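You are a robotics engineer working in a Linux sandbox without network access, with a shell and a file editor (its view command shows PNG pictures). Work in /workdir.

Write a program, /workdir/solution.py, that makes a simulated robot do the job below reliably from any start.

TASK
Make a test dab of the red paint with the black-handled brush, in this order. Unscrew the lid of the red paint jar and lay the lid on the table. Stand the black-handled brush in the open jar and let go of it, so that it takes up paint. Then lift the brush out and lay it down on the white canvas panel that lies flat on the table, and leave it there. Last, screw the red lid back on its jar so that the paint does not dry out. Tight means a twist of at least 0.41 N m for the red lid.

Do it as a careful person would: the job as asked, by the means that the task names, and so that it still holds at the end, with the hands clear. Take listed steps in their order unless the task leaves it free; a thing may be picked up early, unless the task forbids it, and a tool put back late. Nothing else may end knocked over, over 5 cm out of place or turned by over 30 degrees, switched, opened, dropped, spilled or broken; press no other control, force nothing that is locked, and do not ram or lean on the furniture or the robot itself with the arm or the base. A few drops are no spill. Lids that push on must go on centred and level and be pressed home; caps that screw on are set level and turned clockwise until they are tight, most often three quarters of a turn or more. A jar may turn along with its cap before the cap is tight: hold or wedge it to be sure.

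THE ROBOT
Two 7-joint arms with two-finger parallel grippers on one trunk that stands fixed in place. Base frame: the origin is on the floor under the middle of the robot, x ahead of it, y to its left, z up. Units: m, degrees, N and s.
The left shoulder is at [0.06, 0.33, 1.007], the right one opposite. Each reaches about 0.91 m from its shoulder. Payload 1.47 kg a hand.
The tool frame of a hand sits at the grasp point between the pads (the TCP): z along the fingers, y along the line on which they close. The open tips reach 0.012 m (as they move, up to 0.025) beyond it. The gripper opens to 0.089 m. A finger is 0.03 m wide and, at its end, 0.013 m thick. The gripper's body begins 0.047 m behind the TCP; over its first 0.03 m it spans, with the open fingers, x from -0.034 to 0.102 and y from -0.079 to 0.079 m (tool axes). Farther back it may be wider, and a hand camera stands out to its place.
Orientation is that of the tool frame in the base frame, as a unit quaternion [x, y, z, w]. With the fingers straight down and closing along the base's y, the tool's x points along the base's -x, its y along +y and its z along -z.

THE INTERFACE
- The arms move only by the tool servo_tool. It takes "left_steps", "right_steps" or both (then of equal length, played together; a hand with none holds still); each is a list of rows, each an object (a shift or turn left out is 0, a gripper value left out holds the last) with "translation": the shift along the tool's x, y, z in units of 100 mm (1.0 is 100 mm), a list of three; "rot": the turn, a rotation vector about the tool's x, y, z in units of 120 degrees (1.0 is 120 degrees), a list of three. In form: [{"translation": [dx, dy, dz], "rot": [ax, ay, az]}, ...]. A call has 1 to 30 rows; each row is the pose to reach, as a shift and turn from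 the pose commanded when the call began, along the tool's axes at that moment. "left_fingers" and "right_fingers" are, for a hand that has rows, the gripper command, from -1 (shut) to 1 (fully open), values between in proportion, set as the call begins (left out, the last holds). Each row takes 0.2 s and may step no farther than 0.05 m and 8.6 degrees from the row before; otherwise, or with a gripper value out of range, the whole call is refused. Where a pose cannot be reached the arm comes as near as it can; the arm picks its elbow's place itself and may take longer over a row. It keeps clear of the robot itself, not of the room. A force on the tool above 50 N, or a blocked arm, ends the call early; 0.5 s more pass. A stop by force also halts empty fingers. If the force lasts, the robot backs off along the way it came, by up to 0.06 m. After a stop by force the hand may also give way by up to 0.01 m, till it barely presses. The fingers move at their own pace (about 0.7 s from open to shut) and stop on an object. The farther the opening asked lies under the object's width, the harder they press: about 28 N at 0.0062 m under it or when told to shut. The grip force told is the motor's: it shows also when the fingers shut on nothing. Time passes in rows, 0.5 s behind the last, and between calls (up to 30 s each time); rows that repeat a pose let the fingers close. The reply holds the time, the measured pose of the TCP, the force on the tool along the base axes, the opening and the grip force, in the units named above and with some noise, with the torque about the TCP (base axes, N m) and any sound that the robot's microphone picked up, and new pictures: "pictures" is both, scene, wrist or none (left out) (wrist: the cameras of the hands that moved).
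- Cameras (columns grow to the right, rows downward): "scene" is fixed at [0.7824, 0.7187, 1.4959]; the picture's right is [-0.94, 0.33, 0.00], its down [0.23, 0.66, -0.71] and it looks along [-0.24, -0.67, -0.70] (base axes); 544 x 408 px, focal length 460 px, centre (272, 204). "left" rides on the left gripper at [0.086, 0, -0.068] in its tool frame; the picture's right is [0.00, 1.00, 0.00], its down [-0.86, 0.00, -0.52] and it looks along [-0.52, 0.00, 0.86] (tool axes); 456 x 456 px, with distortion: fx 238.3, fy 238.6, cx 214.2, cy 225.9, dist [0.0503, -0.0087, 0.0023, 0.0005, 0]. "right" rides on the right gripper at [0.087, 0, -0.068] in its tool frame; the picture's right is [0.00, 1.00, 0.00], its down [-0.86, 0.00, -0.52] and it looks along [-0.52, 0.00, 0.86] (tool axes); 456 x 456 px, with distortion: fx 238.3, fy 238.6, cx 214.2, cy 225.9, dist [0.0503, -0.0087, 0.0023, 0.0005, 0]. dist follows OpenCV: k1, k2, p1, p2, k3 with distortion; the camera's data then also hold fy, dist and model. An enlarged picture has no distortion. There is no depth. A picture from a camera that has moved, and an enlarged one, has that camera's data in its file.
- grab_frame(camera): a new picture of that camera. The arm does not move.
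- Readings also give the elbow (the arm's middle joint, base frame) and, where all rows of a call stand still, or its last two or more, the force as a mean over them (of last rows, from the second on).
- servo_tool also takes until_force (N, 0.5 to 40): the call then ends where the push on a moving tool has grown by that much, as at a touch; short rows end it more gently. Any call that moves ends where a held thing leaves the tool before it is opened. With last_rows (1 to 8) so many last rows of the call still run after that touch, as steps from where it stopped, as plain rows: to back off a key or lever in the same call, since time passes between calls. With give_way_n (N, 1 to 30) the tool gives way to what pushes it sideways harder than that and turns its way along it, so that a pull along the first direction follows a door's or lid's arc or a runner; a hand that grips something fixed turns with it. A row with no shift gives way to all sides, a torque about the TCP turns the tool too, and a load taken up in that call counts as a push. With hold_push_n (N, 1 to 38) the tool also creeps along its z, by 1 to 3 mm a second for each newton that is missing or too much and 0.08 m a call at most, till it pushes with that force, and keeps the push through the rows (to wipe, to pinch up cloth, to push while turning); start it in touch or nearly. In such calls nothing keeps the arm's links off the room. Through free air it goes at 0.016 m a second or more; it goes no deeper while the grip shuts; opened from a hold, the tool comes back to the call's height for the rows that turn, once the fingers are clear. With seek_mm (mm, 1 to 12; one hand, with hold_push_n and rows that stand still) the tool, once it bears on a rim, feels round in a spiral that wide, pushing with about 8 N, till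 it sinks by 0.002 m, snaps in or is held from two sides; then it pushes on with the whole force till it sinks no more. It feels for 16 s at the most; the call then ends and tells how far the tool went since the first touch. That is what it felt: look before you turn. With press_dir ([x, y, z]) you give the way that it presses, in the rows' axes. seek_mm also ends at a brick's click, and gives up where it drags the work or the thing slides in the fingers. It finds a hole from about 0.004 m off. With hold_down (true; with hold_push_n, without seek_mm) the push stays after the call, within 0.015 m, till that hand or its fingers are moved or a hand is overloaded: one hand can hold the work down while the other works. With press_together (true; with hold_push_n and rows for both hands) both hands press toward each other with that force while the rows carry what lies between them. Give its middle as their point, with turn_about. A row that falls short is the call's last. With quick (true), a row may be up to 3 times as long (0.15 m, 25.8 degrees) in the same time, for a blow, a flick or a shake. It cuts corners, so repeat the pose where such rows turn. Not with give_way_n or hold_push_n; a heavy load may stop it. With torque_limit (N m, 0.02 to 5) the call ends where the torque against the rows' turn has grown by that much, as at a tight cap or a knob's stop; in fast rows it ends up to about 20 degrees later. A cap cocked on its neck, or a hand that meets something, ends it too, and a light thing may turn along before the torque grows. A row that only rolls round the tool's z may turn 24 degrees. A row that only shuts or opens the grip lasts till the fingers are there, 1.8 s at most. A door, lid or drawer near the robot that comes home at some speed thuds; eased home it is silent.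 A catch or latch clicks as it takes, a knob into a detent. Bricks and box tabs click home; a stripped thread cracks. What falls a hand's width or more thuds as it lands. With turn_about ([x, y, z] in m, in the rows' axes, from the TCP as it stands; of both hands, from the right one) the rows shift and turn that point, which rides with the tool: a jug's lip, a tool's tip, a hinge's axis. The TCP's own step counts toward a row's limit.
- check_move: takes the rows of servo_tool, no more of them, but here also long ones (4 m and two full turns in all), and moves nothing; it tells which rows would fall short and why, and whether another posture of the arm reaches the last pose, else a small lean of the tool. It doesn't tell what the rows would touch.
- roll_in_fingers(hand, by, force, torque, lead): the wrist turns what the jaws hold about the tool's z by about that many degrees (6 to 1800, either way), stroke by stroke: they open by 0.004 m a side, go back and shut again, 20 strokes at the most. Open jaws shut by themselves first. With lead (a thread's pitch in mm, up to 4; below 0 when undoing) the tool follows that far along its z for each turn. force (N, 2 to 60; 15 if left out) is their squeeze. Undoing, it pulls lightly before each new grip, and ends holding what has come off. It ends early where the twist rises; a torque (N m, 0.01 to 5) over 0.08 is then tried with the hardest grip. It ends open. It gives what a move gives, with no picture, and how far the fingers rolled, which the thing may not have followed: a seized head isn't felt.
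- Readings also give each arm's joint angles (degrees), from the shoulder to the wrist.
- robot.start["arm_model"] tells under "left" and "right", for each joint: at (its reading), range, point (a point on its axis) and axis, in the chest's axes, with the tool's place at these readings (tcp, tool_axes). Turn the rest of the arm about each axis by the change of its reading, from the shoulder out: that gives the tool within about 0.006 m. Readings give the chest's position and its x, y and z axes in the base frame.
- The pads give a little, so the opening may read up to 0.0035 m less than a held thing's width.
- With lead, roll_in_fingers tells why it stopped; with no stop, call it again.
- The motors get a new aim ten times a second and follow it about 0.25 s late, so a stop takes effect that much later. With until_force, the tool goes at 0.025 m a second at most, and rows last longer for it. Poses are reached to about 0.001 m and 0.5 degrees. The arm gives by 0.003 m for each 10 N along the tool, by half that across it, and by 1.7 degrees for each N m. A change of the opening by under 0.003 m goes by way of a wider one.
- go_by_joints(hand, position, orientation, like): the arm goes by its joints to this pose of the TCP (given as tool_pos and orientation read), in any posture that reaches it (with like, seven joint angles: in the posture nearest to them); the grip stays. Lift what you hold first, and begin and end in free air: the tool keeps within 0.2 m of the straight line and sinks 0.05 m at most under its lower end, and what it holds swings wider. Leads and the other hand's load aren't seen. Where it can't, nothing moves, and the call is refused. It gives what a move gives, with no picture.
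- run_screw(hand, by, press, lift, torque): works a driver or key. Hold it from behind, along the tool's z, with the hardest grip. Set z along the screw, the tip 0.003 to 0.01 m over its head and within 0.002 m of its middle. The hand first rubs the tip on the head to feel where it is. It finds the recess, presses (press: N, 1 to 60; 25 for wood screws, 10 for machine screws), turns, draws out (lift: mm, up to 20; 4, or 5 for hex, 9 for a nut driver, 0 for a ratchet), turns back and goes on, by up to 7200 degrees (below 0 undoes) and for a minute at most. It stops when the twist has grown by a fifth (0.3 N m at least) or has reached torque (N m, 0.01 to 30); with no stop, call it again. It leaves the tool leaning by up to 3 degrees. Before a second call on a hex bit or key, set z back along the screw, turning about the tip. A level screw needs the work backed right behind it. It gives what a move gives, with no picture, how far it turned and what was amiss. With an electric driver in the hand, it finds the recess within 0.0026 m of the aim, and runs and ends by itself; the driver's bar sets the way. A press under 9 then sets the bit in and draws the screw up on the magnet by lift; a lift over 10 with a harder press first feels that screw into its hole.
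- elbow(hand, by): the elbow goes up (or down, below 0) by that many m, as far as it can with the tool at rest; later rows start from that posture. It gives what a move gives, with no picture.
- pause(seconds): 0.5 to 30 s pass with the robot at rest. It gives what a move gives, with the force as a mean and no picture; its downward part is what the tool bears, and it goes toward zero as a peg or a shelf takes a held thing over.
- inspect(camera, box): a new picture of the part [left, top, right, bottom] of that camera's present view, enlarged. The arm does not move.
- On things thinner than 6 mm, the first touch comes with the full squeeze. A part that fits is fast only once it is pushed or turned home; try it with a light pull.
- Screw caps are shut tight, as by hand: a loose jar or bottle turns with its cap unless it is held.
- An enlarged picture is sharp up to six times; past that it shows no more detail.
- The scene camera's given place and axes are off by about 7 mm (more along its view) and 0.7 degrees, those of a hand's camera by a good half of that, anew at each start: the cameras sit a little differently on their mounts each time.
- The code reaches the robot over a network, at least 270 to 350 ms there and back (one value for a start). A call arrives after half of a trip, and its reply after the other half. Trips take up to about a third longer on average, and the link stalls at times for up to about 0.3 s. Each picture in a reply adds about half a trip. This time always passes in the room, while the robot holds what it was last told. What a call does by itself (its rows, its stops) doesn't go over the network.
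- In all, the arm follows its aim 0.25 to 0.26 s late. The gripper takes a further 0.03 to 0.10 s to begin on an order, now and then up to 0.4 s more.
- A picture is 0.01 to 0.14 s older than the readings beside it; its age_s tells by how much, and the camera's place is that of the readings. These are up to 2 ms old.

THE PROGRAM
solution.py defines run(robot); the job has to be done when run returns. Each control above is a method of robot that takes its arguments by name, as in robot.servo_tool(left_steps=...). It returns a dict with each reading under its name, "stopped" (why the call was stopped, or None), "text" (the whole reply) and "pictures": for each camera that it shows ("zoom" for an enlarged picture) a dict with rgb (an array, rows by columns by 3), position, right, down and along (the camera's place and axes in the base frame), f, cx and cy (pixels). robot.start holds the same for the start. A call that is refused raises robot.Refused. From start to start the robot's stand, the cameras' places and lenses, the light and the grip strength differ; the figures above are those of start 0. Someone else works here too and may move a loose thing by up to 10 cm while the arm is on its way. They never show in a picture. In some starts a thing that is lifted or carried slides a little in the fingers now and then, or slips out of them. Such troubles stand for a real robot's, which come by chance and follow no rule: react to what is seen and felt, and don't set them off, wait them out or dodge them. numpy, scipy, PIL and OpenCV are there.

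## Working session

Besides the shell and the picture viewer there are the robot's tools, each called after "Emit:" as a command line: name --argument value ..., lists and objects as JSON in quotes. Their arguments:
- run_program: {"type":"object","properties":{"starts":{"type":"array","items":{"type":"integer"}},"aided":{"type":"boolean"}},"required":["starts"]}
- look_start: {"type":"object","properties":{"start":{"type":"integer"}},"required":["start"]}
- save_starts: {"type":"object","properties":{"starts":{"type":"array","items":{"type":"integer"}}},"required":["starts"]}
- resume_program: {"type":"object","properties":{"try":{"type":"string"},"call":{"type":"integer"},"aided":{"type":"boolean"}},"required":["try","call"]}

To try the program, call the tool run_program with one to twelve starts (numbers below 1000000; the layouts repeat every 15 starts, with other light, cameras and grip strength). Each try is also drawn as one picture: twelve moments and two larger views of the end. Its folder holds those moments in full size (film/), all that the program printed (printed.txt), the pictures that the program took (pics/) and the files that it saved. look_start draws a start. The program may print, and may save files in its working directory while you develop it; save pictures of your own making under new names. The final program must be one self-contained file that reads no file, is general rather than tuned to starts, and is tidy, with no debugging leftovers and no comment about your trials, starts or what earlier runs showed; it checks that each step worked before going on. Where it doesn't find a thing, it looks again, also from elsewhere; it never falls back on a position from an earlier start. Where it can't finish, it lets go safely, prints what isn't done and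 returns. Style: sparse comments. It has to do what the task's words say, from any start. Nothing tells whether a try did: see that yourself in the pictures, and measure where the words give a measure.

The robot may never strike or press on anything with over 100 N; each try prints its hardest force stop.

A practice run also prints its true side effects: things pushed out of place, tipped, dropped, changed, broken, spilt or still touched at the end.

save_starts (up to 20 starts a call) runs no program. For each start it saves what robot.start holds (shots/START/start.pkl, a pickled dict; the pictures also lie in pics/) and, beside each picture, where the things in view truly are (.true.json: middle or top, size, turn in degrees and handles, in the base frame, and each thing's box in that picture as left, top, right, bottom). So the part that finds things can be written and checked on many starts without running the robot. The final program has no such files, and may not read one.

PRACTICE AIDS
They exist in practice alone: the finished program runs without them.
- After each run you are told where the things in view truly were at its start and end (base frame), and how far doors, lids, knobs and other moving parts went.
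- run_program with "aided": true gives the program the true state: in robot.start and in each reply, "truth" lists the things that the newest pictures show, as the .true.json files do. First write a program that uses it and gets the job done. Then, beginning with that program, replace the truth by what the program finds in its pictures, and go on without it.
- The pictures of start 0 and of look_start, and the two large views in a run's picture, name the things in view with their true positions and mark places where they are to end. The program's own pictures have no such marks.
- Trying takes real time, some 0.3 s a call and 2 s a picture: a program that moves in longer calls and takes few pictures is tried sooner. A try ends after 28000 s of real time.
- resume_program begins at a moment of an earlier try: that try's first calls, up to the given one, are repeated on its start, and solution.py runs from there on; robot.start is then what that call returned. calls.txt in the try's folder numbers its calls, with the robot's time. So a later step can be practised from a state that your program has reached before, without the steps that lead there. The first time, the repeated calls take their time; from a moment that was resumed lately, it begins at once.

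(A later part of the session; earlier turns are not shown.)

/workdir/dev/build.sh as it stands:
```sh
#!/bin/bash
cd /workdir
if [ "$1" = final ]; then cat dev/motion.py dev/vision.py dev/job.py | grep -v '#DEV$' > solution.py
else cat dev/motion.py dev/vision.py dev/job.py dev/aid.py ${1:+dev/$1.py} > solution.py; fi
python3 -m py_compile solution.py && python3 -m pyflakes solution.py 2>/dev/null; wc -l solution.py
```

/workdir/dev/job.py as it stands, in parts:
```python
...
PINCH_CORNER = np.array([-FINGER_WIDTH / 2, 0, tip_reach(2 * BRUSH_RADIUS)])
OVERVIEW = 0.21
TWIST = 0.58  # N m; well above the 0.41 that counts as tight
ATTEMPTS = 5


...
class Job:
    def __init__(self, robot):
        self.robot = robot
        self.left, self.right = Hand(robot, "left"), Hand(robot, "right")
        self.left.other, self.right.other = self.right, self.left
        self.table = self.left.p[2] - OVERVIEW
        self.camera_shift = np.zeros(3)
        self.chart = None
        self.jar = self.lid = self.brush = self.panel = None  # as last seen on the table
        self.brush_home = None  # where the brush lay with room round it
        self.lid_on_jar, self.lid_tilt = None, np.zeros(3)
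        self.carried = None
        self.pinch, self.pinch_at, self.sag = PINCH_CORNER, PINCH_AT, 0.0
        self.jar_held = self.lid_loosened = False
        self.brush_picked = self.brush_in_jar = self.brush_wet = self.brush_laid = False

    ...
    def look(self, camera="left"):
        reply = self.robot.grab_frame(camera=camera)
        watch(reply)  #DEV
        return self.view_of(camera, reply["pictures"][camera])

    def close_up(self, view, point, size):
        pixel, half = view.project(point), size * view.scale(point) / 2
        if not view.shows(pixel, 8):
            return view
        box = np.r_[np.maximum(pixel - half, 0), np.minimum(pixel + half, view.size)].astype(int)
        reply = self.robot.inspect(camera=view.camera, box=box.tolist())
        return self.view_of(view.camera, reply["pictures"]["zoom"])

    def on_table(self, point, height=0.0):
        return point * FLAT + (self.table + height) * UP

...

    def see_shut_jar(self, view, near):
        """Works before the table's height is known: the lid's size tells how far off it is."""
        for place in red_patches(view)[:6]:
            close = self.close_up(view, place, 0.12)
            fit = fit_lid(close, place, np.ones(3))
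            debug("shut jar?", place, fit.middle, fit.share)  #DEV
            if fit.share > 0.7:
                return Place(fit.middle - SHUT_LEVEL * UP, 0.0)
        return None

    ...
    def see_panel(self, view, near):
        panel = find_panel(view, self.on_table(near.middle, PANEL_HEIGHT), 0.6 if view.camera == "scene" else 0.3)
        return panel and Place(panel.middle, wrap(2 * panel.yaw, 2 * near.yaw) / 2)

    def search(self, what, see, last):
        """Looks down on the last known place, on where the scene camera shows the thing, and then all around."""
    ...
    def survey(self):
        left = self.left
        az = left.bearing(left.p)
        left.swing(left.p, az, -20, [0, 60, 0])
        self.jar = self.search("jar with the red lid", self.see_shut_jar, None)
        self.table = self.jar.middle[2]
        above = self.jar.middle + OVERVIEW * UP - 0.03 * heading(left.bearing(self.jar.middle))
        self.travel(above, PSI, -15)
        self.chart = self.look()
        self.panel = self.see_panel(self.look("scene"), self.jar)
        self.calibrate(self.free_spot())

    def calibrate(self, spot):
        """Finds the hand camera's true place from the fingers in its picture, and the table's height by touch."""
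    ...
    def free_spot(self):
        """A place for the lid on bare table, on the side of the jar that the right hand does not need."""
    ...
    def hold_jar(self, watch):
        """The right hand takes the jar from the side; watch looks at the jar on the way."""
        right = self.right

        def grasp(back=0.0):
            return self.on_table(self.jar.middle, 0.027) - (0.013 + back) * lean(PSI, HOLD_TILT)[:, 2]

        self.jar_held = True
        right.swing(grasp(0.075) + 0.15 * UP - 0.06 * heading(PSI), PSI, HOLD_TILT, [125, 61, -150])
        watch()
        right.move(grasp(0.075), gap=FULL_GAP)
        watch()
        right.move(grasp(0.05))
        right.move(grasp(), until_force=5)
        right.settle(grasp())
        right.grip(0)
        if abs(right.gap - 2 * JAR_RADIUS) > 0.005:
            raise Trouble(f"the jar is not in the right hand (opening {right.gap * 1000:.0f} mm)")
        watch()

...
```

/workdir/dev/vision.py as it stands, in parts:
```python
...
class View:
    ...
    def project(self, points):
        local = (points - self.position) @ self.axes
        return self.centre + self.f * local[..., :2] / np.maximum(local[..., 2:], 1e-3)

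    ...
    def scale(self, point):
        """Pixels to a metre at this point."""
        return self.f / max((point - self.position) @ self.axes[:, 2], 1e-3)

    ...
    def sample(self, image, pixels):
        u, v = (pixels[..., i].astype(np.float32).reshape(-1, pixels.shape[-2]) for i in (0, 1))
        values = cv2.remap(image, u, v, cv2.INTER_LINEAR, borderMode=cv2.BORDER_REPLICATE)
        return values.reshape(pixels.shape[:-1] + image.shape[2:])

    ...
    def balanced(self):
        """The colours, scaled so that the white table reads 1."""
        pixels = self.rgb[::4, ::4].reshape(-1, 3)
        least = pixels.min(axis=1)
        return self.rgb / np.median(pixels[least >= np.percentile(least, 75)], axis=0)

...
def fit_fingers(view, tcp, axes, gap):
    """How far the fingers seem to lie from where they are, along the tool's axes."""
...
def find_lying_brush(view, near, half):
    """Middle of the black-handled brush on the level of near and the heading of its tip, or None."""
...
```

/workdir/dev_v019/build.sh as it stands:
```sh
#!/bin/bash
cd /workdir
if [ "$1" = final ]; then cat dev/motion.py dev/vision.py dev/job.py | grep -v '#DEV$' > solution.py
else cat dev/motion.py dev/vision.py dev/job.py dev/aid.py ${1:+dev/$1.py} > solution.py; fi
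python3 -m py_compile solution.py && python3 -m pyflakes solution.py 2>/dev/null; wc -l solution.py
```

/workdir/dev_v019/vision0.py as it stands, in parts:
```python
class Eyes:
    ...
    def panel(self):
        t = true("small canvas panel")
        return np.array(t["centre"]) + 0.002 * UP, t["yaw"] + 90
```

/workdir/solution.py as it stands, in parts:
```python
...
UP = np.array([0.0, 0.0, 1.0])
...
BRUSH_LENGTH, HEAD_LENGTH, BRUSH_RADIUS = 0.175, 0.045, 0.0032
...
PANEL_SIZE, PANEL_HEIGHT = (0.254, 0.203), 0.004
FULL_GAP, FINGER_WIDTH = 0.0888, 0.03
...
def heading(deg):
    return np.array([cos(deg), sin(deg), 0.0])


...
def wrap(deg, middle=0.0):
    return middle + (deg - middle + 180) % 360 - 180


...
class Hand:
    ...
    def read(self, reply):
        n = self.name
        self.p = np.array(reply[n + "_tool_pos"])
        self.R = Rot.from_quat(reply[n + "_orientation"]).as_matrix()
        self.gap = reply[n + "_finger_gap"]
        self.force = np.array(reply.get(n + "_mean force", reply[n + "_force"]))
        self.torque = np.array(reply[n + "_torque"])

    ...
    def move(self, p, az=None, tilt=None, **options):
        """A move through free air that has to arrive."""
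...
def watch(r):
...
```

```bash
cd /workdir && sed -n 380,730p dev/job.py; cat dev/aid.py dev/fault.py dev/moved.py
```

```text
        left.grip(LID_GAP)
        self.carried, self.lid = None, Place(spot, 0.0)
        self.look_at_lid()

    def pick_lid(self):
        left = self.left
        self.look_at_lid()
        corner = np.array([FINGER_WIDTH / 2, 0, tip_reach(LID_GAP)])
        p, az, tilt = lid_pose(self.lid.middle, left.pose()[1])
        p[2] = pose_for(self.on_table(p), corner, az, tilt)[0][2]
        if abs(self.touch_down(p, 0.016)) > 0.005:
            raise Trouble("the fingers touched something above the table")
        left.go(left.p + (tip_reach(2 * LID_RADIUS) - corner[2] + 0.0005) * UP)
        left.grip(0)
        self.check_grip("lid")
        self.carried, middle, self.lid = "lid", self.lid.middle, None
        return left.R.T @ (middle - left.p)

    def seat_lid(self, held):
        """Sets the carried lid level on the jar's neck and lets go of it."""
        left = self.left
        left.move(left.aim + 0.082 * UP, step=0.025)
        guess = left.p + left.R @ held
        fit = fit_lid(self.close_up(self.look(), guess, 0.11), guess, np.ones(3), left.R[:, 1], search=0.006)
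        debug("lid in hand", held, left.R.T @ (fit.middle - left.p), fit.share, norm(fit.tilt))  #DEV
        self.check_grip("lid")
        if fit.share < 0.6 or norm(fit.tilt) > 10 or norm(fit.middle - guess) > 0.006:
            raise Trouble("the lid has slid in the fingers")
        held = left.R.T @ (fit.middle - left.p)
        shut = self.on_table(self.jar.middle, SHUT_LEVEL)
        p = pose_for(shut, held, PSI, TURN_TILT)[0]
        left.move(p * FLAT + left.aim[2] * UP, PSI)
        left.settle(p * FLAT + left.aim[2] * UP)
        self.check_grip("lid")
        if self.touch_down(p + 0.004 * UP, 0.012, 3) > 0.0015:
            left.play([left.pose()] * 3, hold_push_n=8, seek_mm=6, press_dir=(left.aim_R.T @ -UP).tolist())
        debug("sunk", left.p - p, left.force)  #DEV
        if (left.p - p)[2] > 0.0055:
            raise Trouble("the lid does not sink onto the neck")
        left.grip(LID_GAP)
        left.resync()
        self.carried, self.lid_on_jar = None, shut + 0.002 * UP

    def screw_tight(self):
        left = self.left
        turned = 0.0
        for stroke in range(10):
            axis = self.grip_lid(FIRST_AZ + STROKE)
            if axis[2] > self.table + SHUT_LEVEL + 0.006:
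                raise Trouble("the lid rests on the rim")
            if stroke == 0:
                left.go(left.aim - 0.003 * UP)
            free = left.turn(axis, -STROKE, step=5, rise=-0.0008, torque_limit=0.3)
            turned += FIRST_AZ + STROKE - left.pose()[1]
            debug("turned", turned, left.torque[2])  #DEV
            self.check_grip("lid")
            if not free and turned < 120:
                raise Trouble("the lid jams on the neck")
            if not free and self.last_twist(axis):
                left.grip(LID_GAP)
                return
        raise Trouble("the lid does not get tight")

    def last_twist(self, axis):
        """Turns on in small steps; True once the lid is tight."""
        left, twists = self.left, []
        while left.pose()[1] > FIRST_AZ - 5:
            left.turn(axis, -2.5, step=1.25)
            twists.append(left.torque[2])
            debug("twist", left.torque[2], self.right.torque[2])  #DEV
            # A twist that has stopped growing means that the jar begins to turn along.
            if twists[-1] > TWIST or len(twists) >= 6 and min(twists[-6:]) > 0.48:
                return True
        return False

    # The brush

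    def pinch_brush(self, depth, sag, at=PINCH_AT):
        """Shuts the fingers on a handle that lies depth inside their corner and points sag away from the tool's x."""
        self.left.grip(0)
        self.check_grip("brush")
        self.pinch, self.pinch_at, self.sag = PINCH_CORNER + depth * np.array([sin(sag), 0, -cos(sag)]), at, sag
        self.carried, self.brush_picked = "brush", True
        self.brush_in_jar = self.brush_laid = False

    def tip(self, sag=None):
        """The held brush's tip in the tool's axes."""
        sag = self.sag if sag is None else sag
        return self.pinch + self.pinch_at * np.array([cos(sag), 0, sin(sag)])

    def look_at_tip(self):
        left = self.left
        self.check_grip("brush")
        sags = np.arange(80, 5, -0.5)
        end = find_held_tip(self.look(), np.array([left.p + left.R @ self.tip(sag) for sag in sags]), left.R[:, 1])
        debug("sag", self.sag, None if end is None else sags[end])  #DEV
        moved = 0.0 if end is None else sags[end] - self.sag
        self.sag += moved
        return moved

    def pick_brush(self):
        """Picks up the lying brush; by one of its ends if the jar or the lid leaves no room at the handle."""
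        left = self.left

        def point(brush, at):
            return self.on_table(brush.middle) + (BRUSH_LENGTH / 2 - at) * heading(brush.yaw)

        def room(at):
            return min(norm((point(self.brush, at) - thing.middle) * FLAT) - needed
                       for thing, needed in ((self.jar, 0.085), (self.lid, 0.06)) if thing)

        self.brush = self.close_in("black-handled brush", self.see_brush, self.brush, lambda brush: pose_for(
            point(brush, PINCH_AT) + 0.075 * UP, PINCH_CORNER, brush.yaw, -25), gap=0.05)
        if room(PINCH_AT) > 0:
            at, sag, self.brush_home = PINCH_AT, 25, self.brush
        else:
            at, sag = max(0.04, 0.15, key=room), 10
        p, az, tilt = pose_for(point(self.brush, at), PINCH_CORNER, self.brush.yaw, -sag)
        left.move(p + 0.075 * UP, az, tilt, gap=0.028)
        if self.touch_down(p, 0.014) > 0.007:
            raise Trouble("the fingers touched something above the table")
        left.go(left.p + 0.0005 * UP)
        self.pinch_brush(BRUSH_RADIUS, sag, at)
        left.move(left.aim + 0.03 * UP, step=0.012)
        self.check_grip("brush")

    def put_brush(self, brush):
        """Lays the held brush down at this place."""
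        left = self.left
        p, az, tilt = self.laying_pose(brush)
        self.travel(p + 0.03 * UP, az, tilt)
        self.check_grip("brush")
        self.touch_down(p + 0.003 * UP, 0.02, 2)
        left.grip(0.028)
        self.carried, self.brush, self.brush_laid = None, brush, True
        left.move(left.aim + 0.05 * UP)

    def laying_pose(self, brush):
        tip = brush.middle + BRUSH_LENGTH / 2 * heading(brush.yaw)
        return pose_for(tip, self.tip(), brush.yaw, -min(self.sag, 48))

    def stand_brush(self):
        left = self.left
        toward = left.bearing(self.jar.middle) + 80
        way, az = heading(toward), toward - 180
        self.jar = self.close_in("jar", self.see_jar, self.jar, lambda jar: pose_for(
            self.on_table(jar.middle, 0.095) - 0.09 * way, self.tip(), az, 40 - self.sag))
        if abs(self.look_at_tip()) > 8 and not self.brush_wet:
            raise Trouble("the brush has slid in the fingers")
        jar = self.jar.middle

        def tip_at(point):
            return pose_for(point, self.tip(), az, 62 - self.sag)

        left.move(*tip_at(jar + 0.085 * UP))
        self.check_grip("brush")
        left.move(*tip_at(jar + 0.016 * UP - 0.013 * way), step=0.01, until_force=3)
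        left.go(*tip_at(jar - 0.006 * UP - 0.017 * way), step=0.002, until_force=1.5)
        debug("tip", left.p + left.R @ self.tip() - jar)  #DEV
        left.grip(0.03)
        self.carried, self.brush_in_jar, self.jar = None, True, Place(jar, toward)
        left.move(left.aim - 0.05 * left.aim_R[:, 2])
        left.wait(10)

    def standing_pinch(self, jar, back=0.0):
        tip, way = standing_brush(jar.middle, jar.yaw)
        corner = PINCH_CORNER + 0.007 * np.array([sin(38), 0, -cos(38)]) + back * UP
        return pose_for(tip + PINCH_AT * way, corner, jar.yaw - 180, 90 - REST_LEAN - 38)

    def brush_stands(self):
        self.jar = self.close_in("jar", self.see_jar_and_brush, self.jar,
                                 lambda jar: self.standing_pinch(jar, 0.05), gap=0.05)
        self.brush_wet |= self.brush_in_jar
        return self.brush_in_jar

    def take_brush(self):
        """Takes the brush out of the jar, and lets it drip off over the mouth."""
        left, jar = self.left, self.jar
        p, az, tilt = self.standing_pinch(jar)
        left.move(p, az, tilt, step=0.015, gap=0.04)
        left.settle(p)
        self.pinch_brush(0.007, 38)
        self.brush = None
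        tip = standing_brush(*jar)[0] + 0.006 * UP + 0.004 * heading(jar.yaw)
        left.move(*pose_for(tip, self.tip(), az, tilt + 6))
        left.move(*pose_for(jar.middle + 0.058 * UP, self.tip(), az, tilt + 6), step=0.01)
        left.wait(20)
        left.move(left.aim + 0.03 * UP, step=0.015)
        self.check_grip("brush")

    def place_on(self, panel):
        """Where the brush is to lie: along the diagonal that points away from the shoulder."""
        bearing = self.left.bearing(panel.middle)
        slant = np.degrees(np.arctan2(PANEL_SIZE[1], PANEL_SIZE[0]))
        az = min((panel.yaw + turn for turn in (slant, -slant, 180 + slant, 180 - slant)), key=lambda a: abs(wrap(a - bearing)))
        nearer = np.clip(norm((panel.middle - self.left.shoulder) * FLAT) - 0.85, 0, 0.05)
        return Place(panel.middle - nearer * heading(az) + BRUSH_RADIUS * UP, az)

    def lay_brush(self):
        def viewpoint(panel):
            p, az, tilt = self.laying_pose(self.place_on(panel))
            return p + 0.1 * UP - 0.06 * heading(az), az, tilt

        self.panel = self.close_in("panel", self.see_panel, self.panel, viewpoint)
        if self.pinch_at == PINCH_AT:
            self.look_at_tip()
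        self.put_brush(self.place_on(self.panel))

    def brush_lies_on_panel(self):
        self.brush = self.search("black-handled brush", self.see_brush, self.brush)
        self.panel = self.see_panel(self.look(), self.panel) or self.panel
        ends = self.brush.middle + np.outer([1, -1], heading(self.brush.yaw)) * BRUSH_LENGTH / 2 - self.panel.middle
        inside = np.array(PANEL_SIZE) / 2 - np.abs(ends @ np.array([heading(self.panel.yaw), heading(self.panel.yaw + 90)]).T)
        debug("inside", inside)  #DEV
        return inside.min() > 0

    # The steps. Each begins from what is seen, so that it can be tried again.

    def open_jar(self):
        if self.chart is None:
            self.survey()
        self.look_at_jar()
        if self.lid_on_jar is None:
            self.look_at_lid()
            return
        if self.lid_loosened and norm(self.lid_tilt) > 8:
            self.lift_off_lid()
        else:
            self.hold_jar(self.look_at_jar)
            self.unscrew()
        self.lay_lid()

    def dip_brush(self):
        if self.brush_picked and self.brush_stands():
            return
        self.pick_brush()
        if self.pinch_at != PINCH_AT:
            away = unit((self.brush.middle - self.jar.middle) * FLAT)
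            self.put_brush(self.brush_home or Place(self.brush.middle + 0.07 * away, self.brush.yaw))
            raise Trouble("the brush lay too near the jar or its lid, and was first laid aside")
        self.stand_brush()
        if not self.brush_stands():
            raise Trouble("the brush is not seen standing in the jar")

    def dab(self):
        self.panel = self.see_panel(self.look("scene"), self.panel or self.jar) or self.search("panel", self.see_panel, self.panel)
        if self.brush_stands():
            self.take_brush()
        elif self.brush_laid and self.brush_lies_on_panel():
            return
        else:
            self.pick_brush()
        self.lay_brush()
        if not self.brush_lies_on_panel():
            raise Trouble("the brush does not lie wholly on the panel")

    def close_jar(self):
        if self.brush_in_jar:
            raise Trouble("the brush still stands in the jar")
        if self.lid is None:
            self.open_jar()
            self.let_go()
        self.look_at_lid()
        self.look_at_jar()
        if segment_distance(self.lid.middle, self.jar.middle, self.jar.middle - 0.25 * heading(PSI)) < 0.11:
            self.pick_lid()
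            self.lay_lid()
            self.look_at_jar()
        self.hold_jar(self.look_at_jar)
        self.seat_lid(self.pick_lid())
        self.screw_tight()

    # Letting go

    def put_away(self):
        """Puts what the left hand still carries in a good place."""
        self.left.resync()
        if not self.carried:
            return
        self.left.wait(2)
        if not self.has(self.carried):
            self.carried = None
        elif self.carried == "lid":
            self.lay_lid()
        elif self.brush_wet and self.pinch_at == PINCH_AT:
            self.stand_brush()
        else:
            self.put_brush(self.brush)

    def clear_left(self):
        left = self.left
        left.resync()
        if self.carried and self.has(self.carried):
            left.go(self.on_table(left.aim), step=0.005, until_force=2)
        if self.carried or left.p[2] < self.table + 0.12:
            left.grip(min(max(left.gap + 0.011, 0.03), FULL_GAP) if left.gap < 0.06 else left.gap)
        self.carried = None
        left.rise(self.table + 0.12)

    def let_go(self):
        """Leaves both hands empty and clear; a part that fails does not hold up the others."""
        for part in (self.put_away, self.clear_left, self.release_jar):
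            succeeds(self, part)

    def retreat(self):
        """Takes the left hand out of the way, and its arm back into a plain posture."""
        left = self.left
        left.rise(self.table + 0.24)
        left.swing(self.on_table(left.shoulder + 0.42 * heading(0), 0.28), 0, -15, [0, 60, 0])


def succeeds(job, action):
    try:
        action()
        return True
    except (Trouble, job.robot.Refused) as error:
        print(f"{action.__name__}: {error}")
        debug("TROUBLE", action.__name__, str(error))  #DEV
        return False


def attempt(job, step):
    """Tries a step till it has worked, and tells whether it has."""
    for _ in range(ATTEMPTS):
        try:
            if succeeds(job, step):
                return True
        finally:
            job.let_go()
        succeeds(job, job.retreat)
    return False


def run(robot):
    job = Job(robot)
    steps = {"unscrew the red lid and lay it on the table": job.open_jar,
             "stand the brush in the jar": job.dip_brush,
             "lay the brush on the panel": job.dab,
             "screw the red lid back on": job.close_jar}
    not_done = []
    for name, step in steps.items():
        debug("==", name)  #DEV
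        # After a failure, all that is still tried is to shut the jar, so that the paint does not dry out.
        wanted = not not_done or step == job.close_jar and job.lid_loosened
        if not (wanted and attempt(job, step)):
            not_done.append(name)
    succeeds(job, job.retreat)
    print("Not done: " + "; ".join(not_done) + "." if not_done else "Done.")


import pickle, inspect as _inspect
_n = [0]
_last = {}
_log = open("log.txt", "w", buffering=1)


def _fmt(x):
    if isinstance(x, Place):
        return f"({np.round(x.middle, 4).tolist()}, {x.yaw:.0f})"
    return np.round(x, 4).tolist() if isinstance(x, np.ndarray) else round(float(x), 4) if isinstance(x, (float, np.floating)) else x


def debug(*a):
    print(" ", *[_fmt(x) for x in a], file=_log)


def log(hand, r):
    n = hand.name
    extra = [l[:140] for l in r["text"].split("\n") if not l.startswith(("left_", "right_", "chest", "clock", "stopped", "stops so")) and "joints allow" not in l]
    _, az, tilt = hand.pose()
    print(f"[{r['clock']:.1f}] {n[0]} {r[n+'_tool_pos']} az={az:.0f},{tilt:.0f} gap={r[n+'_finger_gap']} g={r[n+'_grip_force']} F={np.round(hand.force,1).tolist()} Tz={r[n+'_torque'][2]} q={[round(x) for x in r[n+'_joint angles']]} {(r['stopped'] or '')[11:110]} {extra or ''}", file=_log)
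    watch(r)


def watch(r):
    for t in r.get("truth", []):
        if t["name"] in ("jar of red paint", "red lid", "paint brush", "small canvas panel"):
            old = _last.get(t["name"])
            now = (t["centre"], t["yaw"], t["tilt"])
            if old is None or norm(np.subtract(old[0][0], now[0])) > 0.0005 or abs(wrap(old[0][1] - now[1])) > 2 or abs(old[0][2] - now[2]) > 1:
                print("      T", t["name"], *now, file=_log)
                _last[t["name"]] = (now, t)
            else:
                _last[t["name"]] = (old[0], t)


def record(job, cam, pic):
    _n[0] += 1
    names = [f.function for f in _inspect.stack()[2:] if f.function not in ("look", "close_up", "<lambda>", "close_in", "places")]
    tag = names[0] + ("" if "dist" in pic or pic["rgb"].shape[:2] == (408, 544) and cam == "scene" and pic["f"] < 700 else "-z")
    d = dict(tag=tag, cam=cam, pic=pic, truth={k: v[1] for k, v in _last.items()}, shift=job.camera_shift, table=job.table,
             hands={h.name: (h.p, h.R, h.gap) for h in (job.left, job.right)})
    pickle.dump(d, open(f"look_{_n[0]:03d}_{tag}.pkl", "wb"))
    print(f"  <{_n[0]:03d} {cam} {tag}>", file=_log)


import os
debug("cwd", os.getcwd())


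# dev only: practice drops, chosen by the start number
import re as _re
_start = int(_re.search(r"start(\d+)", os.getcwd()).group(1))
# (function on the stack, must not be on the stack, nth left play in it, share of its rows before the drop)
_DROPS = {1: ("lay_lid", 0, 0.2), 2: ("lay_lid", 1, 0.35), 3: ("lay_lid", 1, 0.9),
          4: ("stand_brush", 0, 0.3), 5: ("stand_brush", 1, 0.7), 6: ("stand_brush", "tip_in", 0.3),
          7: ("take_brush", "last", 0.9), 8: ("lay_brush", 1, 0.25), 9: ("put_brush", 1, 0.3),
          10: ("seat_lid", 0, 0.5), 11: ("seat_lid", 1, 0.6), 12: ("touch_down_seat", 0, 0.2),
          13: ("lay_lid", 1, 0.2), 14: ("seat_lid", 1, 0.8), 15: ("stand_brush", 1, 0.5), 16: ("stand_brush", 3, 0.9),
          17: ("lay_brush", 1, 0.1), 18: ("lay_lid", 1, 0.28)}
_drop = [_DROPS.get(_start % 100)]
_count, _seen = [0], {}
_play = Hand.play


def _faulty(self, poses, gap=None, **options):
    if self.name == "left" and _drop[0] and gap is None:
        fn, nth, share = _drop[0]
        names = [f.function for f in _inspect.stack()]
        here = fn in names or fn == "touch_down_seat" and "touch_down" in names and "seat_lid" in names
        if here:
            hit = _count[0] == nth or nth == "tip_in" and options.get("until_force") == 3 or nth == "last" and _seen.get("waited")
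            if fn == "take_brush" and len(poses) == 20:
                _seen["waited"] = True
            _count[0] += 1
            if hit:
                _drop[0] = None
                _play(self, poses[:max(1, int(len(poses) * share))], **options)
                debug("TROUBLE practice drop at", self.p)
                _play(self, [self.pose()] * 2, gap=self.gap + 0.012)
                _play(self, [self.pose()], gap=0)
                self.stopped = "dropped"
                self.resync()
                return False
    return _play(self, poses, gap=gap, **options)


Hand.play = _faulty


# dev only: the robot itself first shifts a thing, then the job goes on with its old belief
import re as _re
_start = int(_re.search(r"start(\d+)", os.getcwd()).group(1))
_kind, _dir = _start % 100 // 10, (_start % 10) * 45


def _shift_jar(job, d):
    right, old = job.right, job.jar
    job.look_at_jar(); job.hold_jar(job.look_at_jar)
    job.retreat()
    right.move(right.aim + 0.02 * UP); right.move(right.aim + d, step=0.02); right.go(right.aim - 0.02 * UP, step=0.005)
    job.release_jar()
    job.jar = old


def _once(name, before):
    plain = getattr(Job, name)
    todo = [before]

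    def wrapped(self):
        if todo:
            todo.pop()(self)
            debug("TROUBLE practice shift done")
        return plain(self)
    wrapped.__name__ = name
    setattr(Job, name, wrapped)


def _jar_first(job):
    job.survey(); _shift_jar(job, 0.09 * heading(_dir))


def _brush(job):
    job.pick_brush(); old = job.brush
    job.put_brush(Place(old.middle + 0.09 * heading(_dir), old.yaw + (25 if _dir % 90 else -20)))
    job.let_go(); job.brush, job.brush_picked, job.brush_home = old, False, None


def _lid(job):
    old = job.lid
    job.pick_lid()
    job.free_spot = lambda: job.on_table(old.middle) + 0.07 * heading(_dir)
    job.lay_lid(); del job.free_spot
    job.let_go(); job.lid = old


def _panel(job):
    left = job.left
    panel = job.search("panel", job.see_panel, job.panel)
    az = left.bearing(panel.middle)
    d = 0.09 * heading(_dir)
    at = panel.middle - d / 2 - 0.03 * heading(az)
    p, az, tilt = pose_for(at, PINCH_CORNER, az, -45)
    job.travel(p + 0.03 * UP, az, tilt, gap=0.06)
    job.touch_down(p - 0.003 * UP, 0.012)
    p = left.p - 0.004 * UP
    left.go(p); left.go(p + d, step=0.01); left.go(p + d + 0.03 * UP); job.let_go()
    job.panel = panel


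{0: lambda: _once("open_jar", _jar_first), 1: lambda: _once("dip_brush", _brush),
 2: lambda: _once("close_jar", _lid), 3: lambda: _once("dip_brush", _panel),
 4: lambda: _once("dip_brush", lambda job: _shift_jar(job, 0.08 * heading(_dir)))}[_kind]()
```

```bash
cd /workdir && dev/build.sh moved
```

```text
1302 solution.py
```

Emit:
run_program --starts '[6040]' --aided true

```text
start 6040: the program ran to its end; ended at 446 s after 275 calls; force stops 0; side effects: none; picture: runs/026_start6040/film.png
truly, at the start (base frame, m): jar of red paint middle [0.65, 0.05, 0.781], turned -90.0 degrees; paint brush middle [0.65, 0.2, 0.753], turned -90.0 degrees; small canvas panel middle [0.68, -0.26, 0.752], turned -90.0 degrees; red lid middle [0.65, 0.05, 0.809], turned -90.0 degrees
truly, at the end (base frame, m): jar of red paint middle [0.661, 0.08, 0.781], turned -80.0 degrees; paint brush middle [0.678, -0.257, 0.757], turned -39.0 degrees; small canvas panel middle [0.68, -0.261, 0.752], turned -90.0 degrees; red lid middle [0.661, 0.08, 0.809], turned -91.0 degrees
truly, parts that move: black turntable turns from 0 (shut) to 360 (open) degrees: -0 at the start, -0 to -0 on the way, -0 at the end
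Done.
```

```bash
cd /workdir && dev/build.sh fault
```

```text
1277 solution.py
```

Emit:
run_program --starts '[5013]' --aided true

```text
start 5013: the program ran to its end; ended at 391 s after 250 calls; force stops 0; side effects: none; picture: runs/027_start5013/film.png
truly, at the start (base frame, m): jar of red paint middle [0.65, 0.15, 0.781], turned -90.0 degrees; paint brush middle [0.65, 0.3, 0.753], turned -90.0 degrees; small canvas panel middle [0.68, -0.16, 0.752], turned -90.0 degrees; red lid middle [0.65, 0.15, 0.809], turned -90.0 degrees
truly, at the end (base frame, m): jar of red paint middle [0.65, 0.144, 0.781], turned -80.0 degrees; paint brush middle [0.677, -0.159, 0.757], turned -39.0 degrees; small canvas panel middle [0.68, -0.16, 0.752], turned -90.0 degrees; red lid middle [0.65, 0.144, 0.809], turned -90.0 degrees
truly, parts that move: black turntable turns from 0 (shut) to 360 (open) degrees: -0 at the start, -0 to -0 on the way, -0 at the end
open_jar: the left hand did not arrive (dropped)
Done.
```

```bash
cd /workdir && dev/build.sh final && grep -nE "debug|log\(|record|watch|DEV|open\(|truth|pickle" solution.py; python3 - <<'E'
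import ast,collections
src=open('/workdir/solution.py').read()
t=ast.parse(src)
loads=collections.Counter(); 
for n in ast.walk(t):
    if isinstance(n,ast.Name) and isinstance(n.ctx,ast.Load): loads[n.id]+=1
    if isinstance(n,ast.Attribute) and isinstance(n.ctx,ast.Load): loads[n.attr]+=1
for n in ast.walk(t):
    if isinstance(n,(ast.FunctionDef,ast.ClassDef)) and not loads[n.name] and not n.name.startswith('__'): print('unused def',n.name)
    if isinstance(n,(ast.Import,ast.ImportFrom)):
        for a in n.names:
            if not loads[a.asname or a.name]: print('unused import',a.name)
    if isinstance(n,ast.Attribute) and isinstance(n.ctx,ast.Store) and not loads[n.attr]: print('unused attr',n.attr)
for n in t.body:
    if isinstance(n,ast.Assign):
        for x in ast.walk(n):
            if isinstance(x,ast.Name) and isinstance(x.ctx,ast.Store) and not loads[x.id]: print('unused global',x.id)
for f in ast.walk(t):
    if isinstance(f,ast.FunctionDef):
        l={x.id for x in ast.walk(f) if isinstance(x,ast.Name) and isinstance(x.ctx,ast.Load)}
        s={x.id for x in ast.walk(f) if isinstance(x,ast.Name) and isinstance(x.ctx,ast.Store)}|{a.arg for a in f.args.args}
        for v in s-l-{'_','self'}: print('unused local',f.name,v)
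print(max(len(l) for l in src.split('\n')), sum(len(l)>120 for l in src.split('\n')))
E
grep -n "#" solution.py
```

```text
1159 solution.py
432:    colours = np.log(cv2.GaussianBlur(colours, (0, 0), 0.7) + 0.05)
697:    def hold_jar(self, watch):
698:        """The right hand takes the jar from the side; watch looks at the jar on the way."""
706:        watch()
708:        watch()
715:        watch()
unused def run
unused local see_shut_jar near
132 13
14:# Sizes of the things, in m.
389:        # The end with the bristles is the thicker and more colourful one.
457:PSI = 75.0  # heading along which the right hand reaches for the jar
459:FIRST_AZ, STROKE = PSI - 37.5, 75.0  # the left hand's room to turn above the right one
461:JAR_REACH = 0.65  # from the left shoulder
463:PINCH_AT = 0.115  # from the brush's tip
466:TWIST = 0.58  # N m; well above the 0.41 that counts as tight
487:        self.jar = self.lid = self.brush = self.panel = None  # as last seen on the table
488:        self.brush_home = None  # where the brush lay with room round it
495:    # Looking
611:            # Near the jar, the hand has to lean away from it.
619:    # Moving
648:    # Getting ready
695:    # The jar and its lid
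887:            # A twist that has stopped growing means that the jar begins to turn along.
892:    # The brush
1030:    # The steps. Each begins from what is seen, so that it can be tried again.
1086:    # Letting go
1154:        # After a failure, all that is still tried is to shut the jar, so that the paint does not dry out.
```

```bash
cd /workdir && ls runs/027_start5013 | grep -v "^look_" ; tail -n 8 runs/027_start5013/calls.txt | cut -c1-300; awk 'length>120 {print FILENAME": "FNR": "$0}' dev/motion.py dev/vision.py dev/job.py | grep -v '#DEV$'
```

```text
calls.txt
film
film.png
log.txt
pics
printed.txt
solution.py
243 375.4 s servo_tool
244 376.7 s servo_tool
245 378.3 s servo_tool
246 380.3 s servo_tool
247 382.8 s servo_tool
248 385.8 s go_by_joints
249 387.8 s servo_tool
250 390.4 s go_by_joints
dev/vision.py: 93:         params = least_squares(misses, params, loss="cauchy", f_scale=max(0.8, span * 150), x_scale=0.001, max_nfev=25).x
dev/vision.py: 132:     mask = cv2.morphologyEx((view.redness > 0.05 + 0.3 * view.brightness).astype(np.uint8), cv2.MORPH_OPEN, np.ones((3, 3)))
dev/vision.py: 164:     around = cv2.morphologyEx(light, cv2.MORPH_CLOSE, cv2.getStructuringElement(cv2.MORPH_ELLIPSE, (int(width) | 1,) * 2))
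dev/vision.py: 192:         sides = [view.sample(view.balanced.min(axis=2), view.project(spots + side * np.cross(UP, way))) for side in (-0.014, 0.014)]
dev/vision.py: 222:     """Which of these places, listed from the fingers outward, is the held brush's tip; None unless the ground is bright."""
dev/vision.py: 255:                 edge = ndimage.uniform_filter1d((seam + sign * change + 0.3) * (clear > 0.9), 2 * length, 1 - axis, mode="constant")
dev/vision.py: 259:             best = (score.max(), cv2.invertAffineTransform(spin) @ [*np.unravel_index(score.argmax(), score.shape)[::-1], 1], yaw)
dev/job.py: 112:         return find_lying_brush(view, self.on_table(near.middle, BRUSH_RADIUS), 0.55 if view.camera == "scene" else 0.32)
dev/job.py: 129:             for bearing, distance in ((-20, 0.62), (-45, 0.75), (-20, 0.82), (5, 0.62), (25, 0.6), (-10, 0.5), (-35, 0.55)):
dev/job.py: 223:             shift, share = fit_fingers(self.close_up(self.look(), left.p + 0.01 * left.R[:, 2], 0.13), left.p, left.R, left.gap)
dev/job.py: 574:         az = min((panel.yaw + turn for turn in (slant, -slant, 180 + slant, 180 - slant)), key=lambda a: abs(wrap(a - bearing)))
dev/job.py: 592:         inside = np.array(PANEL_SIZE) / 2 - np.abs(ends @ np.array([heading(self.panel.yaw), heading(self.panel.yaw + 90)]).T)
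dev/job.py: 625:         self.panel = self.see_panel(self.look("scene"), self.panel or self.jar) or self.search("panel", self.see_panel, self.panel)
```

```bash
cd /workdir && rm -rf dev_v025 && mkdir dev_v025 && cp dev/{motion,vision,job}.py dev_v025/ && python3 - <<'E'
import re
def sub(path, pairs):
    s=open(path).read()
    for a,b in pairs:
        assert s.count(a)==1,(path,a,s.count(a))
        s=s.replace(a,b)
    open(path,'w').write(s)
sub('dev/vision.py',[
("return self.f / max((point - self.position) @ self.axes[:, 2], 1e-3)","return self.f / max((point - self.position) @ self.axes[:, 2], 0.03)"),
("""        params = least_squares(misses, params, loss="cauchy", f_scale=max(0.8, span * 150), x_scale=0.001, max_nfev=25).x
""","""        params = least_squares(misses, params, loss="cauchy", f_scale=max(0.8, span * 150),
                               x_scale=0.001, max_nfev=25).x
"""),
("""    mask = cv2.morphologyEx((view.redness > 0.05 + 0.3 * view.brightness).astype(np.uint8), cv2.MORPH_OPEN, np.ones((3, 3)))
""","""    red = view.redness > 0.05 + 0.3 * view.brightness
    mask = cv2.morphologyEx(red.astype(np.uint8), cv2.MORPH_OPEN, np.ones((3, 3)))
"""),
("""    around = cv2.morphologyEx(light, cv2.MORPH_CLOSE, cv2.getStructuringElement(cv2.MORPH_ELLIPSE, (int(width) | 1,) * 2))
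""","""    disc = cv2.getStructuringElement(cv2.MORPH_ELLIPSE, (int(width) | 1,) * 2)
    around = cv2.morphologyEx(light, cv2.MORPH_CLOSE, disc)
"""),
("""        sides = [view.sample(view.balanced.min(axis=2), view.project(spots + side * np.cross(UP, way))) for side in (-0.014, 0.014)]
""","""        sides = [view.sample(view.balanced.min(axis=2), view.project(spots + side * np.cross(UP, way)))
                 for side in (-0.014, 0.014)]
"""),
('''"""Which of these places, listed from the fingers outward, is the held brush's tip; None unless the ground is bright."""''',
 '''"""Which of these places, listed from the fingers outward, is the held brush's tip; None over dark ground."""'''),
("""                edge = ndimage.uniform_filter1d((seam + sign * change + 0.3) * (clear > 0.9), 2 * length, 1 - axis, mode="constant")
""","""                evidence = (seam + sign * change + 0.3) * (clear > 0.9)
                edge = ndimage.uniform_filter1d(evidence, 2 * length, 1 - axis, mode="constant")
"""),
("""            best = (score.max(), cv2.invertAffineTransform(spin) @ [*np.unravel_index(score.argmax(), score.shape)[::-1], 1], yaw)
""","""            row, column = np.unravel_index(score.argmax(), score.shape)
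            best = (score.max(), cv2.invertAffineTransform(spin) @ [column, row, 1], yaw)
"""),
])
sub('dev/job.py',[
("""        return find_lying_brush(view, self.on_table(near.middle, BRUSH_RADIUS), 0.55 if view.camera == "scene" else 0.32)
""","""        half = 0.55 if view.camera == "scene" else 0.32
        return find_lying_brush(view, self.on_table(near.middle, BRUSH_RADIUS), half)
"""),
("""            for bearing, distance in ((-20, 0.62), (-45, 0.75), (-20, 0.82), (5, 0.62), (25, 0.6), (-10, 0.5), (-35, 0.55)):
""","""            for bearing, distance in SWEEP:
"""),
("""OVERVIEW = 0.21
""","""OVERVIEW = 0.21
# Bearings and distances from the left shoulder that together show all of the table within reach.
SWEEP = ((-20, 0.62), (-45, 0.75), (-20, 0.82), (5, 0.62), (25, 0.6), (-10, 0.5), (-35, 0.55))
"""),
("""            shift, share = fit_fingers(self.close_up(self.look(), left.p + 0.01 * left.R[:, 2], 0.13), left.p, left.R, left.gap)
""","""            view = self.close_up(self.look(), left.p + 0.01 * left.R[:, 2], 0.13)
            shift, share = fit_fingers(view, left.p, left.R, left.gap)
"""),
("""        az = min((panel.yaw + turn for turn in (slant, -slant, 180 + slant, 180 - slant)), key=lambda a: abs(wrap(a - bearing)))
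""","""        diagonals = panel.yaw + np.array([slant, -slant, 180 + slant, 180 - slant])
        az = min(diagonals, key=lambda a: abs(wrap(a - bearing)))
"""),
("""        inside = np.array(PANEL_SIZE) / 2 - np.abs(ends @ np.array([heading(self.panel.yaw), heading(self.panel.yaw + 90)]).T)
""","""        sides = np.column_stack([heading(self.panel.yaw), heading(self.panel.yaw + 90)])
        inside = np.array(PANEL_SIZE) / 2 - np.abs(ends @ sides)
"""),
("""        self.panel = self.see_panel(self.look("scene"), self.panel or self.jar) or self.search("panel", self.see_panel, self.panel)
""","""        seen = self.see_panel(self.look("scene"), self.panel or self.jar)
        self.panel = seen or self.search("panel", self.see_panel, self.panel)
"""),
("    def hold_jar(self, watch):\n        \"\"\"The right hand takes the jar from the side; watch looks at the jar on the way.\"\"\"",
 "    def hold_jar(self, look):\n        \"\"\"The right hand takes the jar from the side; look() checks the jar's place on the way.\"\"\""),
("        watch()\n        right.move(grasp(0.075), gap=FULL_GAP)\n        watch()\n","        look()\n        right.move(grasp(0.075), gap=FULL_GAP)\n        look()\n"),
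("mm)\")\n        watch()\n","mm)\")\n        look()\n"),
("def see_shut_jar(self, view, near):","def see_shut_jar(self, view, _near):"),
("self.jar_held = self.lid_loosened = False\n","self.twist = 0.0\n        self.surveyed = self.jar_held = self.lid_loosened = False\n"),
("        self.calibrate(self.free_spot())\n","        self.calibrate(self.free_spot())\n        self.surveyed = True\n"),
("        if self.chart is None:\n            self.survey()","        if not self.surveyed:\n            self.survey()"),
("min(twists[-6:]) > 0.48:\n                return True","min(twists[-6:]) > 0.48:\n                self.twist = max(twists)\n                return True"),
("""    print("Not done: " + "; ".join(not_done) + "." if not_done else "Done.")
""","""    if not_done:
        print("Not done: " + "; ".join(not_done) + ".")
    else:
        print(f"Done. The lid is tight, with a twist of {job.twist:.2f} N m.")
"""),
])
E
dev/build.sh final; awk 'length>120' solution.py; grep -nE "debug|record|watch|DEV|truth|pickle" solution.py
```

```text
1178 solution.py
```

Emit:
run_program --starts '[56,57,58,59,60,61,62,63,64,65,66,67]'

```text
start 56: the program ran to its end; ended at 348 s after 225 calls; force stops 0; side effects: none; picture: runs/028_start56/film.png
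truly, at the start (base frame, m): jar of red paint middle [0.65, 0.1, 0.781], turned -90.0 degrees; paint brush middle [0.65, 0.25, 0.753], turned -90.0 degrees; small canvas panel middle [0.68, -0.21, 0.752], turned -90.0 degrees; red lid middle [0.65, 0.1, 0.809], turned -90.0 degrees
truly, at the end (base frame, m): jar of red paint middle [0.653, 0.097, 0.781], turned -79.0 degrees; paint brush middle [0.68, -0.211, 0.757], turned -39.0 degrees; small canvas panel middle [0.68, -0.211, 0.752], turned -90.0 degrees; red lid middle [0.653, 0.097, 0.809], turned -88.0 degrees
truly, parts that move: black turntable turns from 0 (shut) to 360 (open) degrees: -0 at the start, -0 to -0 on the way, -0 at the end
Done. The lid is tight, with a twist of 0.64 N m.

start 57: the program ran to its end; ended at 376 s after 238 calls; force stops 0; side effects: none; picture: runs/028_start57/film.png
truly, at the start (base frame, m): jar of red paint middle [0.65, 0.1, 0.781], turned -90.0 degrees; paint brush middle [0.65, 0.25, 0.753], turned -90.0 degrees; small canvas panel middle [0.68, -0.21, 0.752], turned -90.0 degrees; red lid middle [0.65, 0.1, 0.809], turned -90.0 degrees
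truly, at the end (base frame, m): jar of red paint middle [0.653, 0.1, 0.781], turned -79.0 degrees; paint brush middle [0.68, -0.209, 0.757], turned -39.0 degrees; small canvas panel middle [0.68, -0.21, 0.752], turned -90.0 degrees; red lid middle [0.653, 0.1, 0.809], turned -91.0 degrees
truly, parts that move: black turntable turns from 0 (shut) to 360 (open) degrees: -0 at the start, -0 to -0 on the way, -0 at the end
Done. The lid is tight, with a twist of 0.59 N m.

start 58: the program ran to its end; ended at 354 s after 227 calls; force stops 0; side effects: none; picture: runs/028_start58/film.png
truly, at the start (base frame, m): jar of red paint middle [0.65, 0.1, 0.781], turned -90.0 degrees; paint brush middle [0.65, 0.25, 0.753], turned -90.0 degrees; small canvas panel middle [0.68, -0.21, 0.752], turned -90.0 degrees; red lid middle [0.65, 0.1, 0.809], turned -90.0 degrees
truly, at the end (base frame, m): jar of red paint middle [0.65, 0.099, 0.781], turned -80.0 degrees; paint brush middle [0.678, -0.207, 0.757], turned -39.0 degrees; small canvas panel middle [0.68, -0.21, 0.752], turned -90.0 degrees; red lid middle [0.65, 0.099, 0.809], turned -93.0 degrees
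truly, parts that move: black turntable turns from 0 (shut) to 360 (open) degrees: -0 at the start, -0 to -0 on the way, -0 at the end
Done. The lid is tight, with a twist of 0.61 N m.

start 59: the program ran to its end; ended at 366 s after 231 calls; force stops 0; side effects: none; picture: runs/028_start59/film.png
truly, at the start (base frame, m): jar of red paint middle [0.65, 0.1, 0.781], turned -90.0 degrees; paint brush middle [0.65, 0.25, 0.753], turned -90.0 degrees; small canvas panel middle [0.68, -0.21, 0.752], turned -90.0 degrees; red lid middle [0.65, 0.1, 0.809], turned -90.0 degrees
truly, at the end (base frame, m): jar of red paint middle [0.651, 0.098, 0.781], turned -80.0 degrees; paint brush middle [0.678, -0.21, 0.757], turned -39.0 degrees; small canvas panel middle [0.68, -0.211, 0.752], turned -90.0 degrees; red lid middle [0.651, 0.098, 0.809], turned -90.0 degrees
truly, parts that move: black turntable turns from 0 (shut) to 360 (open) degrees: -0 at the start, -0 to -0 on the way, -0 at the end
Done. The lid is tight, with a twist of 0.61 N m.

start 60: the program ran to its end; ended at 365 s after 225 calls; force stops 0; side effects: none; picture: runs/028_start60/film.png
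truly, at the start (base frame, m): jar of red paint middle [0.65, 0.15, 0.781], turned -90.0 degrees; paint brush middle [0.65, 0.3, 0.753], turned -90.0 degrees; small canvas panel middle [0.68, -0.16, 0.752], turned -90.0 degrees; red lid middle [0.65, 0.15, 0.809], turned -90.0 degrees
truly, at the end (base frame, m): jar of red paint middle [0.65, 0.15, 0.781], turned -79.0 degrees; paint brush middle [0.683, -0.159, 0.757], turned -38.0 degrees; small canvas panel middle [0.681, -0.16, 0.752], turned -90.0 degrees; red lid middle [0.65, 0.15, 0.809], turned -89.0 degrees
truly, parts that move: black turntable turns from 0 (shut) to 360 (open) degrees: -0 at the start, -0 to -0 on the way, -0 at the end
Done. The lid is tight, with a twist of 0.60 N m.

start 61: the program ran to its end; ended at 362 s after 229 calls; force stops 0; side effects: none; picture: runs/028_start61/film.png
truly, at the start (base frame, m): jar of red paint middle [0.65, 0.05, 0.781], turned -90.0 degrees; paint brush middle [0.65, 0.2, 0.753], turned -90.0 degrees; small canvas panel middle [0.68, -0.26, 0.752], turned -90.0 degrees; red lid middle [0.65, 0.05, 0.809], turned -90.0 degrees
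truly, at the end (base frame, m): jar of red paint middle [0.653, 0.048, 0.781], turned -79.0 degrees; paint brush middle [0.673, -0.258, 0.757], turned -39.0 degrees; small canvas panel middle [0.68, -0.26, 0.752], turned -90.0 degrees; red lid middle [0.653, 0.048, 0.809], turned -89.0 degrees
truly, parts that move: black turntable turns from 0 (shut) to 360 (open) degrees: -0 at the start, -0 to -0 on the way, -0 at the end
Done. The lid is tight, with a twist of 0.59 N m.

start 62: the program ran to its end; ended at 366 s after 227 calls; force stops 0; side effects: none; picture: runs/028_start62/film.png
truly, at the start (base frame, m): jar of red paint middle [0.65, 0.1, 0.781], turned -90.0 degrees; paint brush middle [0.65, 0.25, 0.753], turned -90.0 degrees; small canvas panel middle [0.68, -0.21, 0.752], turned -90.0 degrees; red lid middle [0.65, 0.1, 0.809], turned -90.0 degrees
truly, at the end (base frame, m): jar of red paint middle [0.65, 0.099, 0.781], turned -80.0 degrees; paint brush middle [0.683, -0.211, 0.757], turned -39.0 degrees; small canvas panel middle [0.681, -0.21, 0.752], turned -90.0 degrees; red lid middle [0.65, 0.099, 0.809], turned -90.0 degrees
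truly, parts that move: black turntable turns from 0 (shut) to 360 (open) degrees: -0 at the start, -0 to -0 on the way, -0 at the end
Done. The lid is tight, with a twist of 0.62 N m.

start 63: the program ran to its end; ended at 355 s after 229 calls; force stops 0; side effects: none; picture: runs/028_start63/film.png
truly, at the start (base frame, m): jar of red paint middle [0.65, 0.15, 0.781], turned -90.0 degrees; paint brush middle [0.65, 0.3, 0.753], turned -90.0 degrees; small canvas panel middle [0.68, -0.16, 0.752], turned -90.0 degrees; red lid middle [0.65, 0.15, 0.809], turned -90.0 degrees
truly, at the end (base frame, m): jar of red paint middle [0.65, 0.148, 0.781], turned -80.0 degrees; paint brush middle [0.681, -0.158, 0.757], turned -38.0 degrees; small canvas panel middle [0.68, -0.161, 0.752], turned -90.0 degrees; red lid middle [0.65, 0.148, 0.809], turned -91.0 degrees
truly, parts that move: black turntable turns from 0 (shut) to 360 (open) degrees: -0 at the start, -0 to -0 on the way, -0 at the end
Done. The lid is tight, with a twist of 0.61 N m.

start 64: the program ran to its end; ended at 384 s after 234 calls; force stops 0; side effects: none; picture: runs/028_start64/film.png
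truly, at the start (base frame, m): jar of red paint middle [0.65, 0.05, 0.781], turned -90.0 degrees; paint brush middle [0.65, 0.2, 0.753], turned -90.0 degrees; small canvas panel middle [0.68, -0.26, 0.752], turned -90.0 degrees; red lid middle [0.65, 0.05, 0.809], turned -90.0 degrees
truly, at the end (base frame, m): jar of red paint middle [0.651, 0.05, 0.781], turned -80.0 degrees; paint brush middle [0.679, -0.258, 0.757], turned -39.0 degrees; small canvas panel middle [0.68, -0.261, 0.752], turned -90.0 degrees; red lid middle [0.651, 0.05, 0.809], turned -90.0 degrees
truly, parts that move: black turntable turns from 0 (shut) to 360 (open) degrees: -0 at the start, -0 to -0 on the way, -0 at the end
Done. The lid is tight, with a twist of 0.59 N m.

start 65: the program ran to its end; ended at 383 s after 228 calls; force stops 0; side effects: none; picture: runs/028_start65/film.png
truly, at the start (base frame, m): jar of red paint middle [0.65, 0.1, 0.781], turned -90.0 degrees; paint brush middle [0.65, 0.25, 0.753], turned -90.0 degrees; small canvas panel middle [0.68, -0.21, 0.752], turned -90.0 degrees; red lid middle [0.65, 0.1, 0.809], turned -90.0 degrees
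truly, at the end (base frame, m): jar of red paint middle [0.649, 0.099, 0.781], turned -80.0 degrees; paint brush middle [0.68, -0.21, 0.757], turned -39.0 degrees; small canvas panel middle [0.68, -0.211, 0.752], turned -90.0 degrees; red lid middle [0.649, 0.099, 0.809], turned -90.0 degrees
truly, parts that move: black turntable turns from 0 (shut) to 360 (open) degrees: -0 at the start, -0 to -0 on the way, -0 at the end
Done. The lid is tight, with a twist of 0.66 N m.

start 66: the program ran to its end; ended at 375 s after 232 calls; force stops 0; side effects: none; picture: runs/028_start66/film.png
truly, at the start (base frame, m): jar of red paint middle [0.65, 0.15, 0.781], turned -90.0 degrees; paint brush middle [0.65, 0.3, 0.753], turned -90.0 degrees; small canvas panel middle [0.68, -0.16, 0.752], turned -90.0 degrees; red lid middle [0.65, 0.15, 0.809], turned -90.0 degrees
truly, at the end (base frame, m): jar of red paint middle [0.65, 0.15, 0.781], turned -79.0 degrees; paint brush middle [0.677, -0.16, 0.757], turned -39.0 degrees; small canvas panel middle [0.68, -0.16, 0.752], turned -90.0 degrees; red lid middle [0.65, 0.15, 0.809], turned -90.0 degrees
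truly, parts that move: black turntable turns from 0 (shut) to 360 (open) degrees: -0 at the start, -0 to -0 on the way, -0 at the end
Done. The lid is tight, with a twist of 0.63 N m.

start 67: the program ran to its end; ended at 366 s after 225 calls; force stops 0; side effects: none; picture: runs/028_start67/film.png
truly, at the start (base frame, m): jar of red paint middle [0.65, 0.05, 0.781], turned -90.0 degrees; paint brush middle [0.65, 0.2, 0.753], turned -90.0 degrees; small canvas panel middle [0.68, -0.26, 0.752], turned -90.0 degrees; red lid middle [0.65, 0.05, 0.809], turned -90.0 degrees
truly, at the end (base frame, m): jar of red paint middle [0.649, 0.044, 0.781], turned -80.0 degrees; paint brush middle [0.675, -0.257, 0.757], turned -39.0 degrees; small canvas panel middle [0.68, -0.26, 0.752], turned -90.0 degrees; red lid middle [0.649, 0.044, 0.809], turned -92.0 degrees
truly, parts that move: black turntable turns from 0 (shut) to 360 (open) degrees: -0 at the start, -0 to -0 on the way, -0 at the end
Done. The lid is tight, with a twist of 0.65 N m.
```

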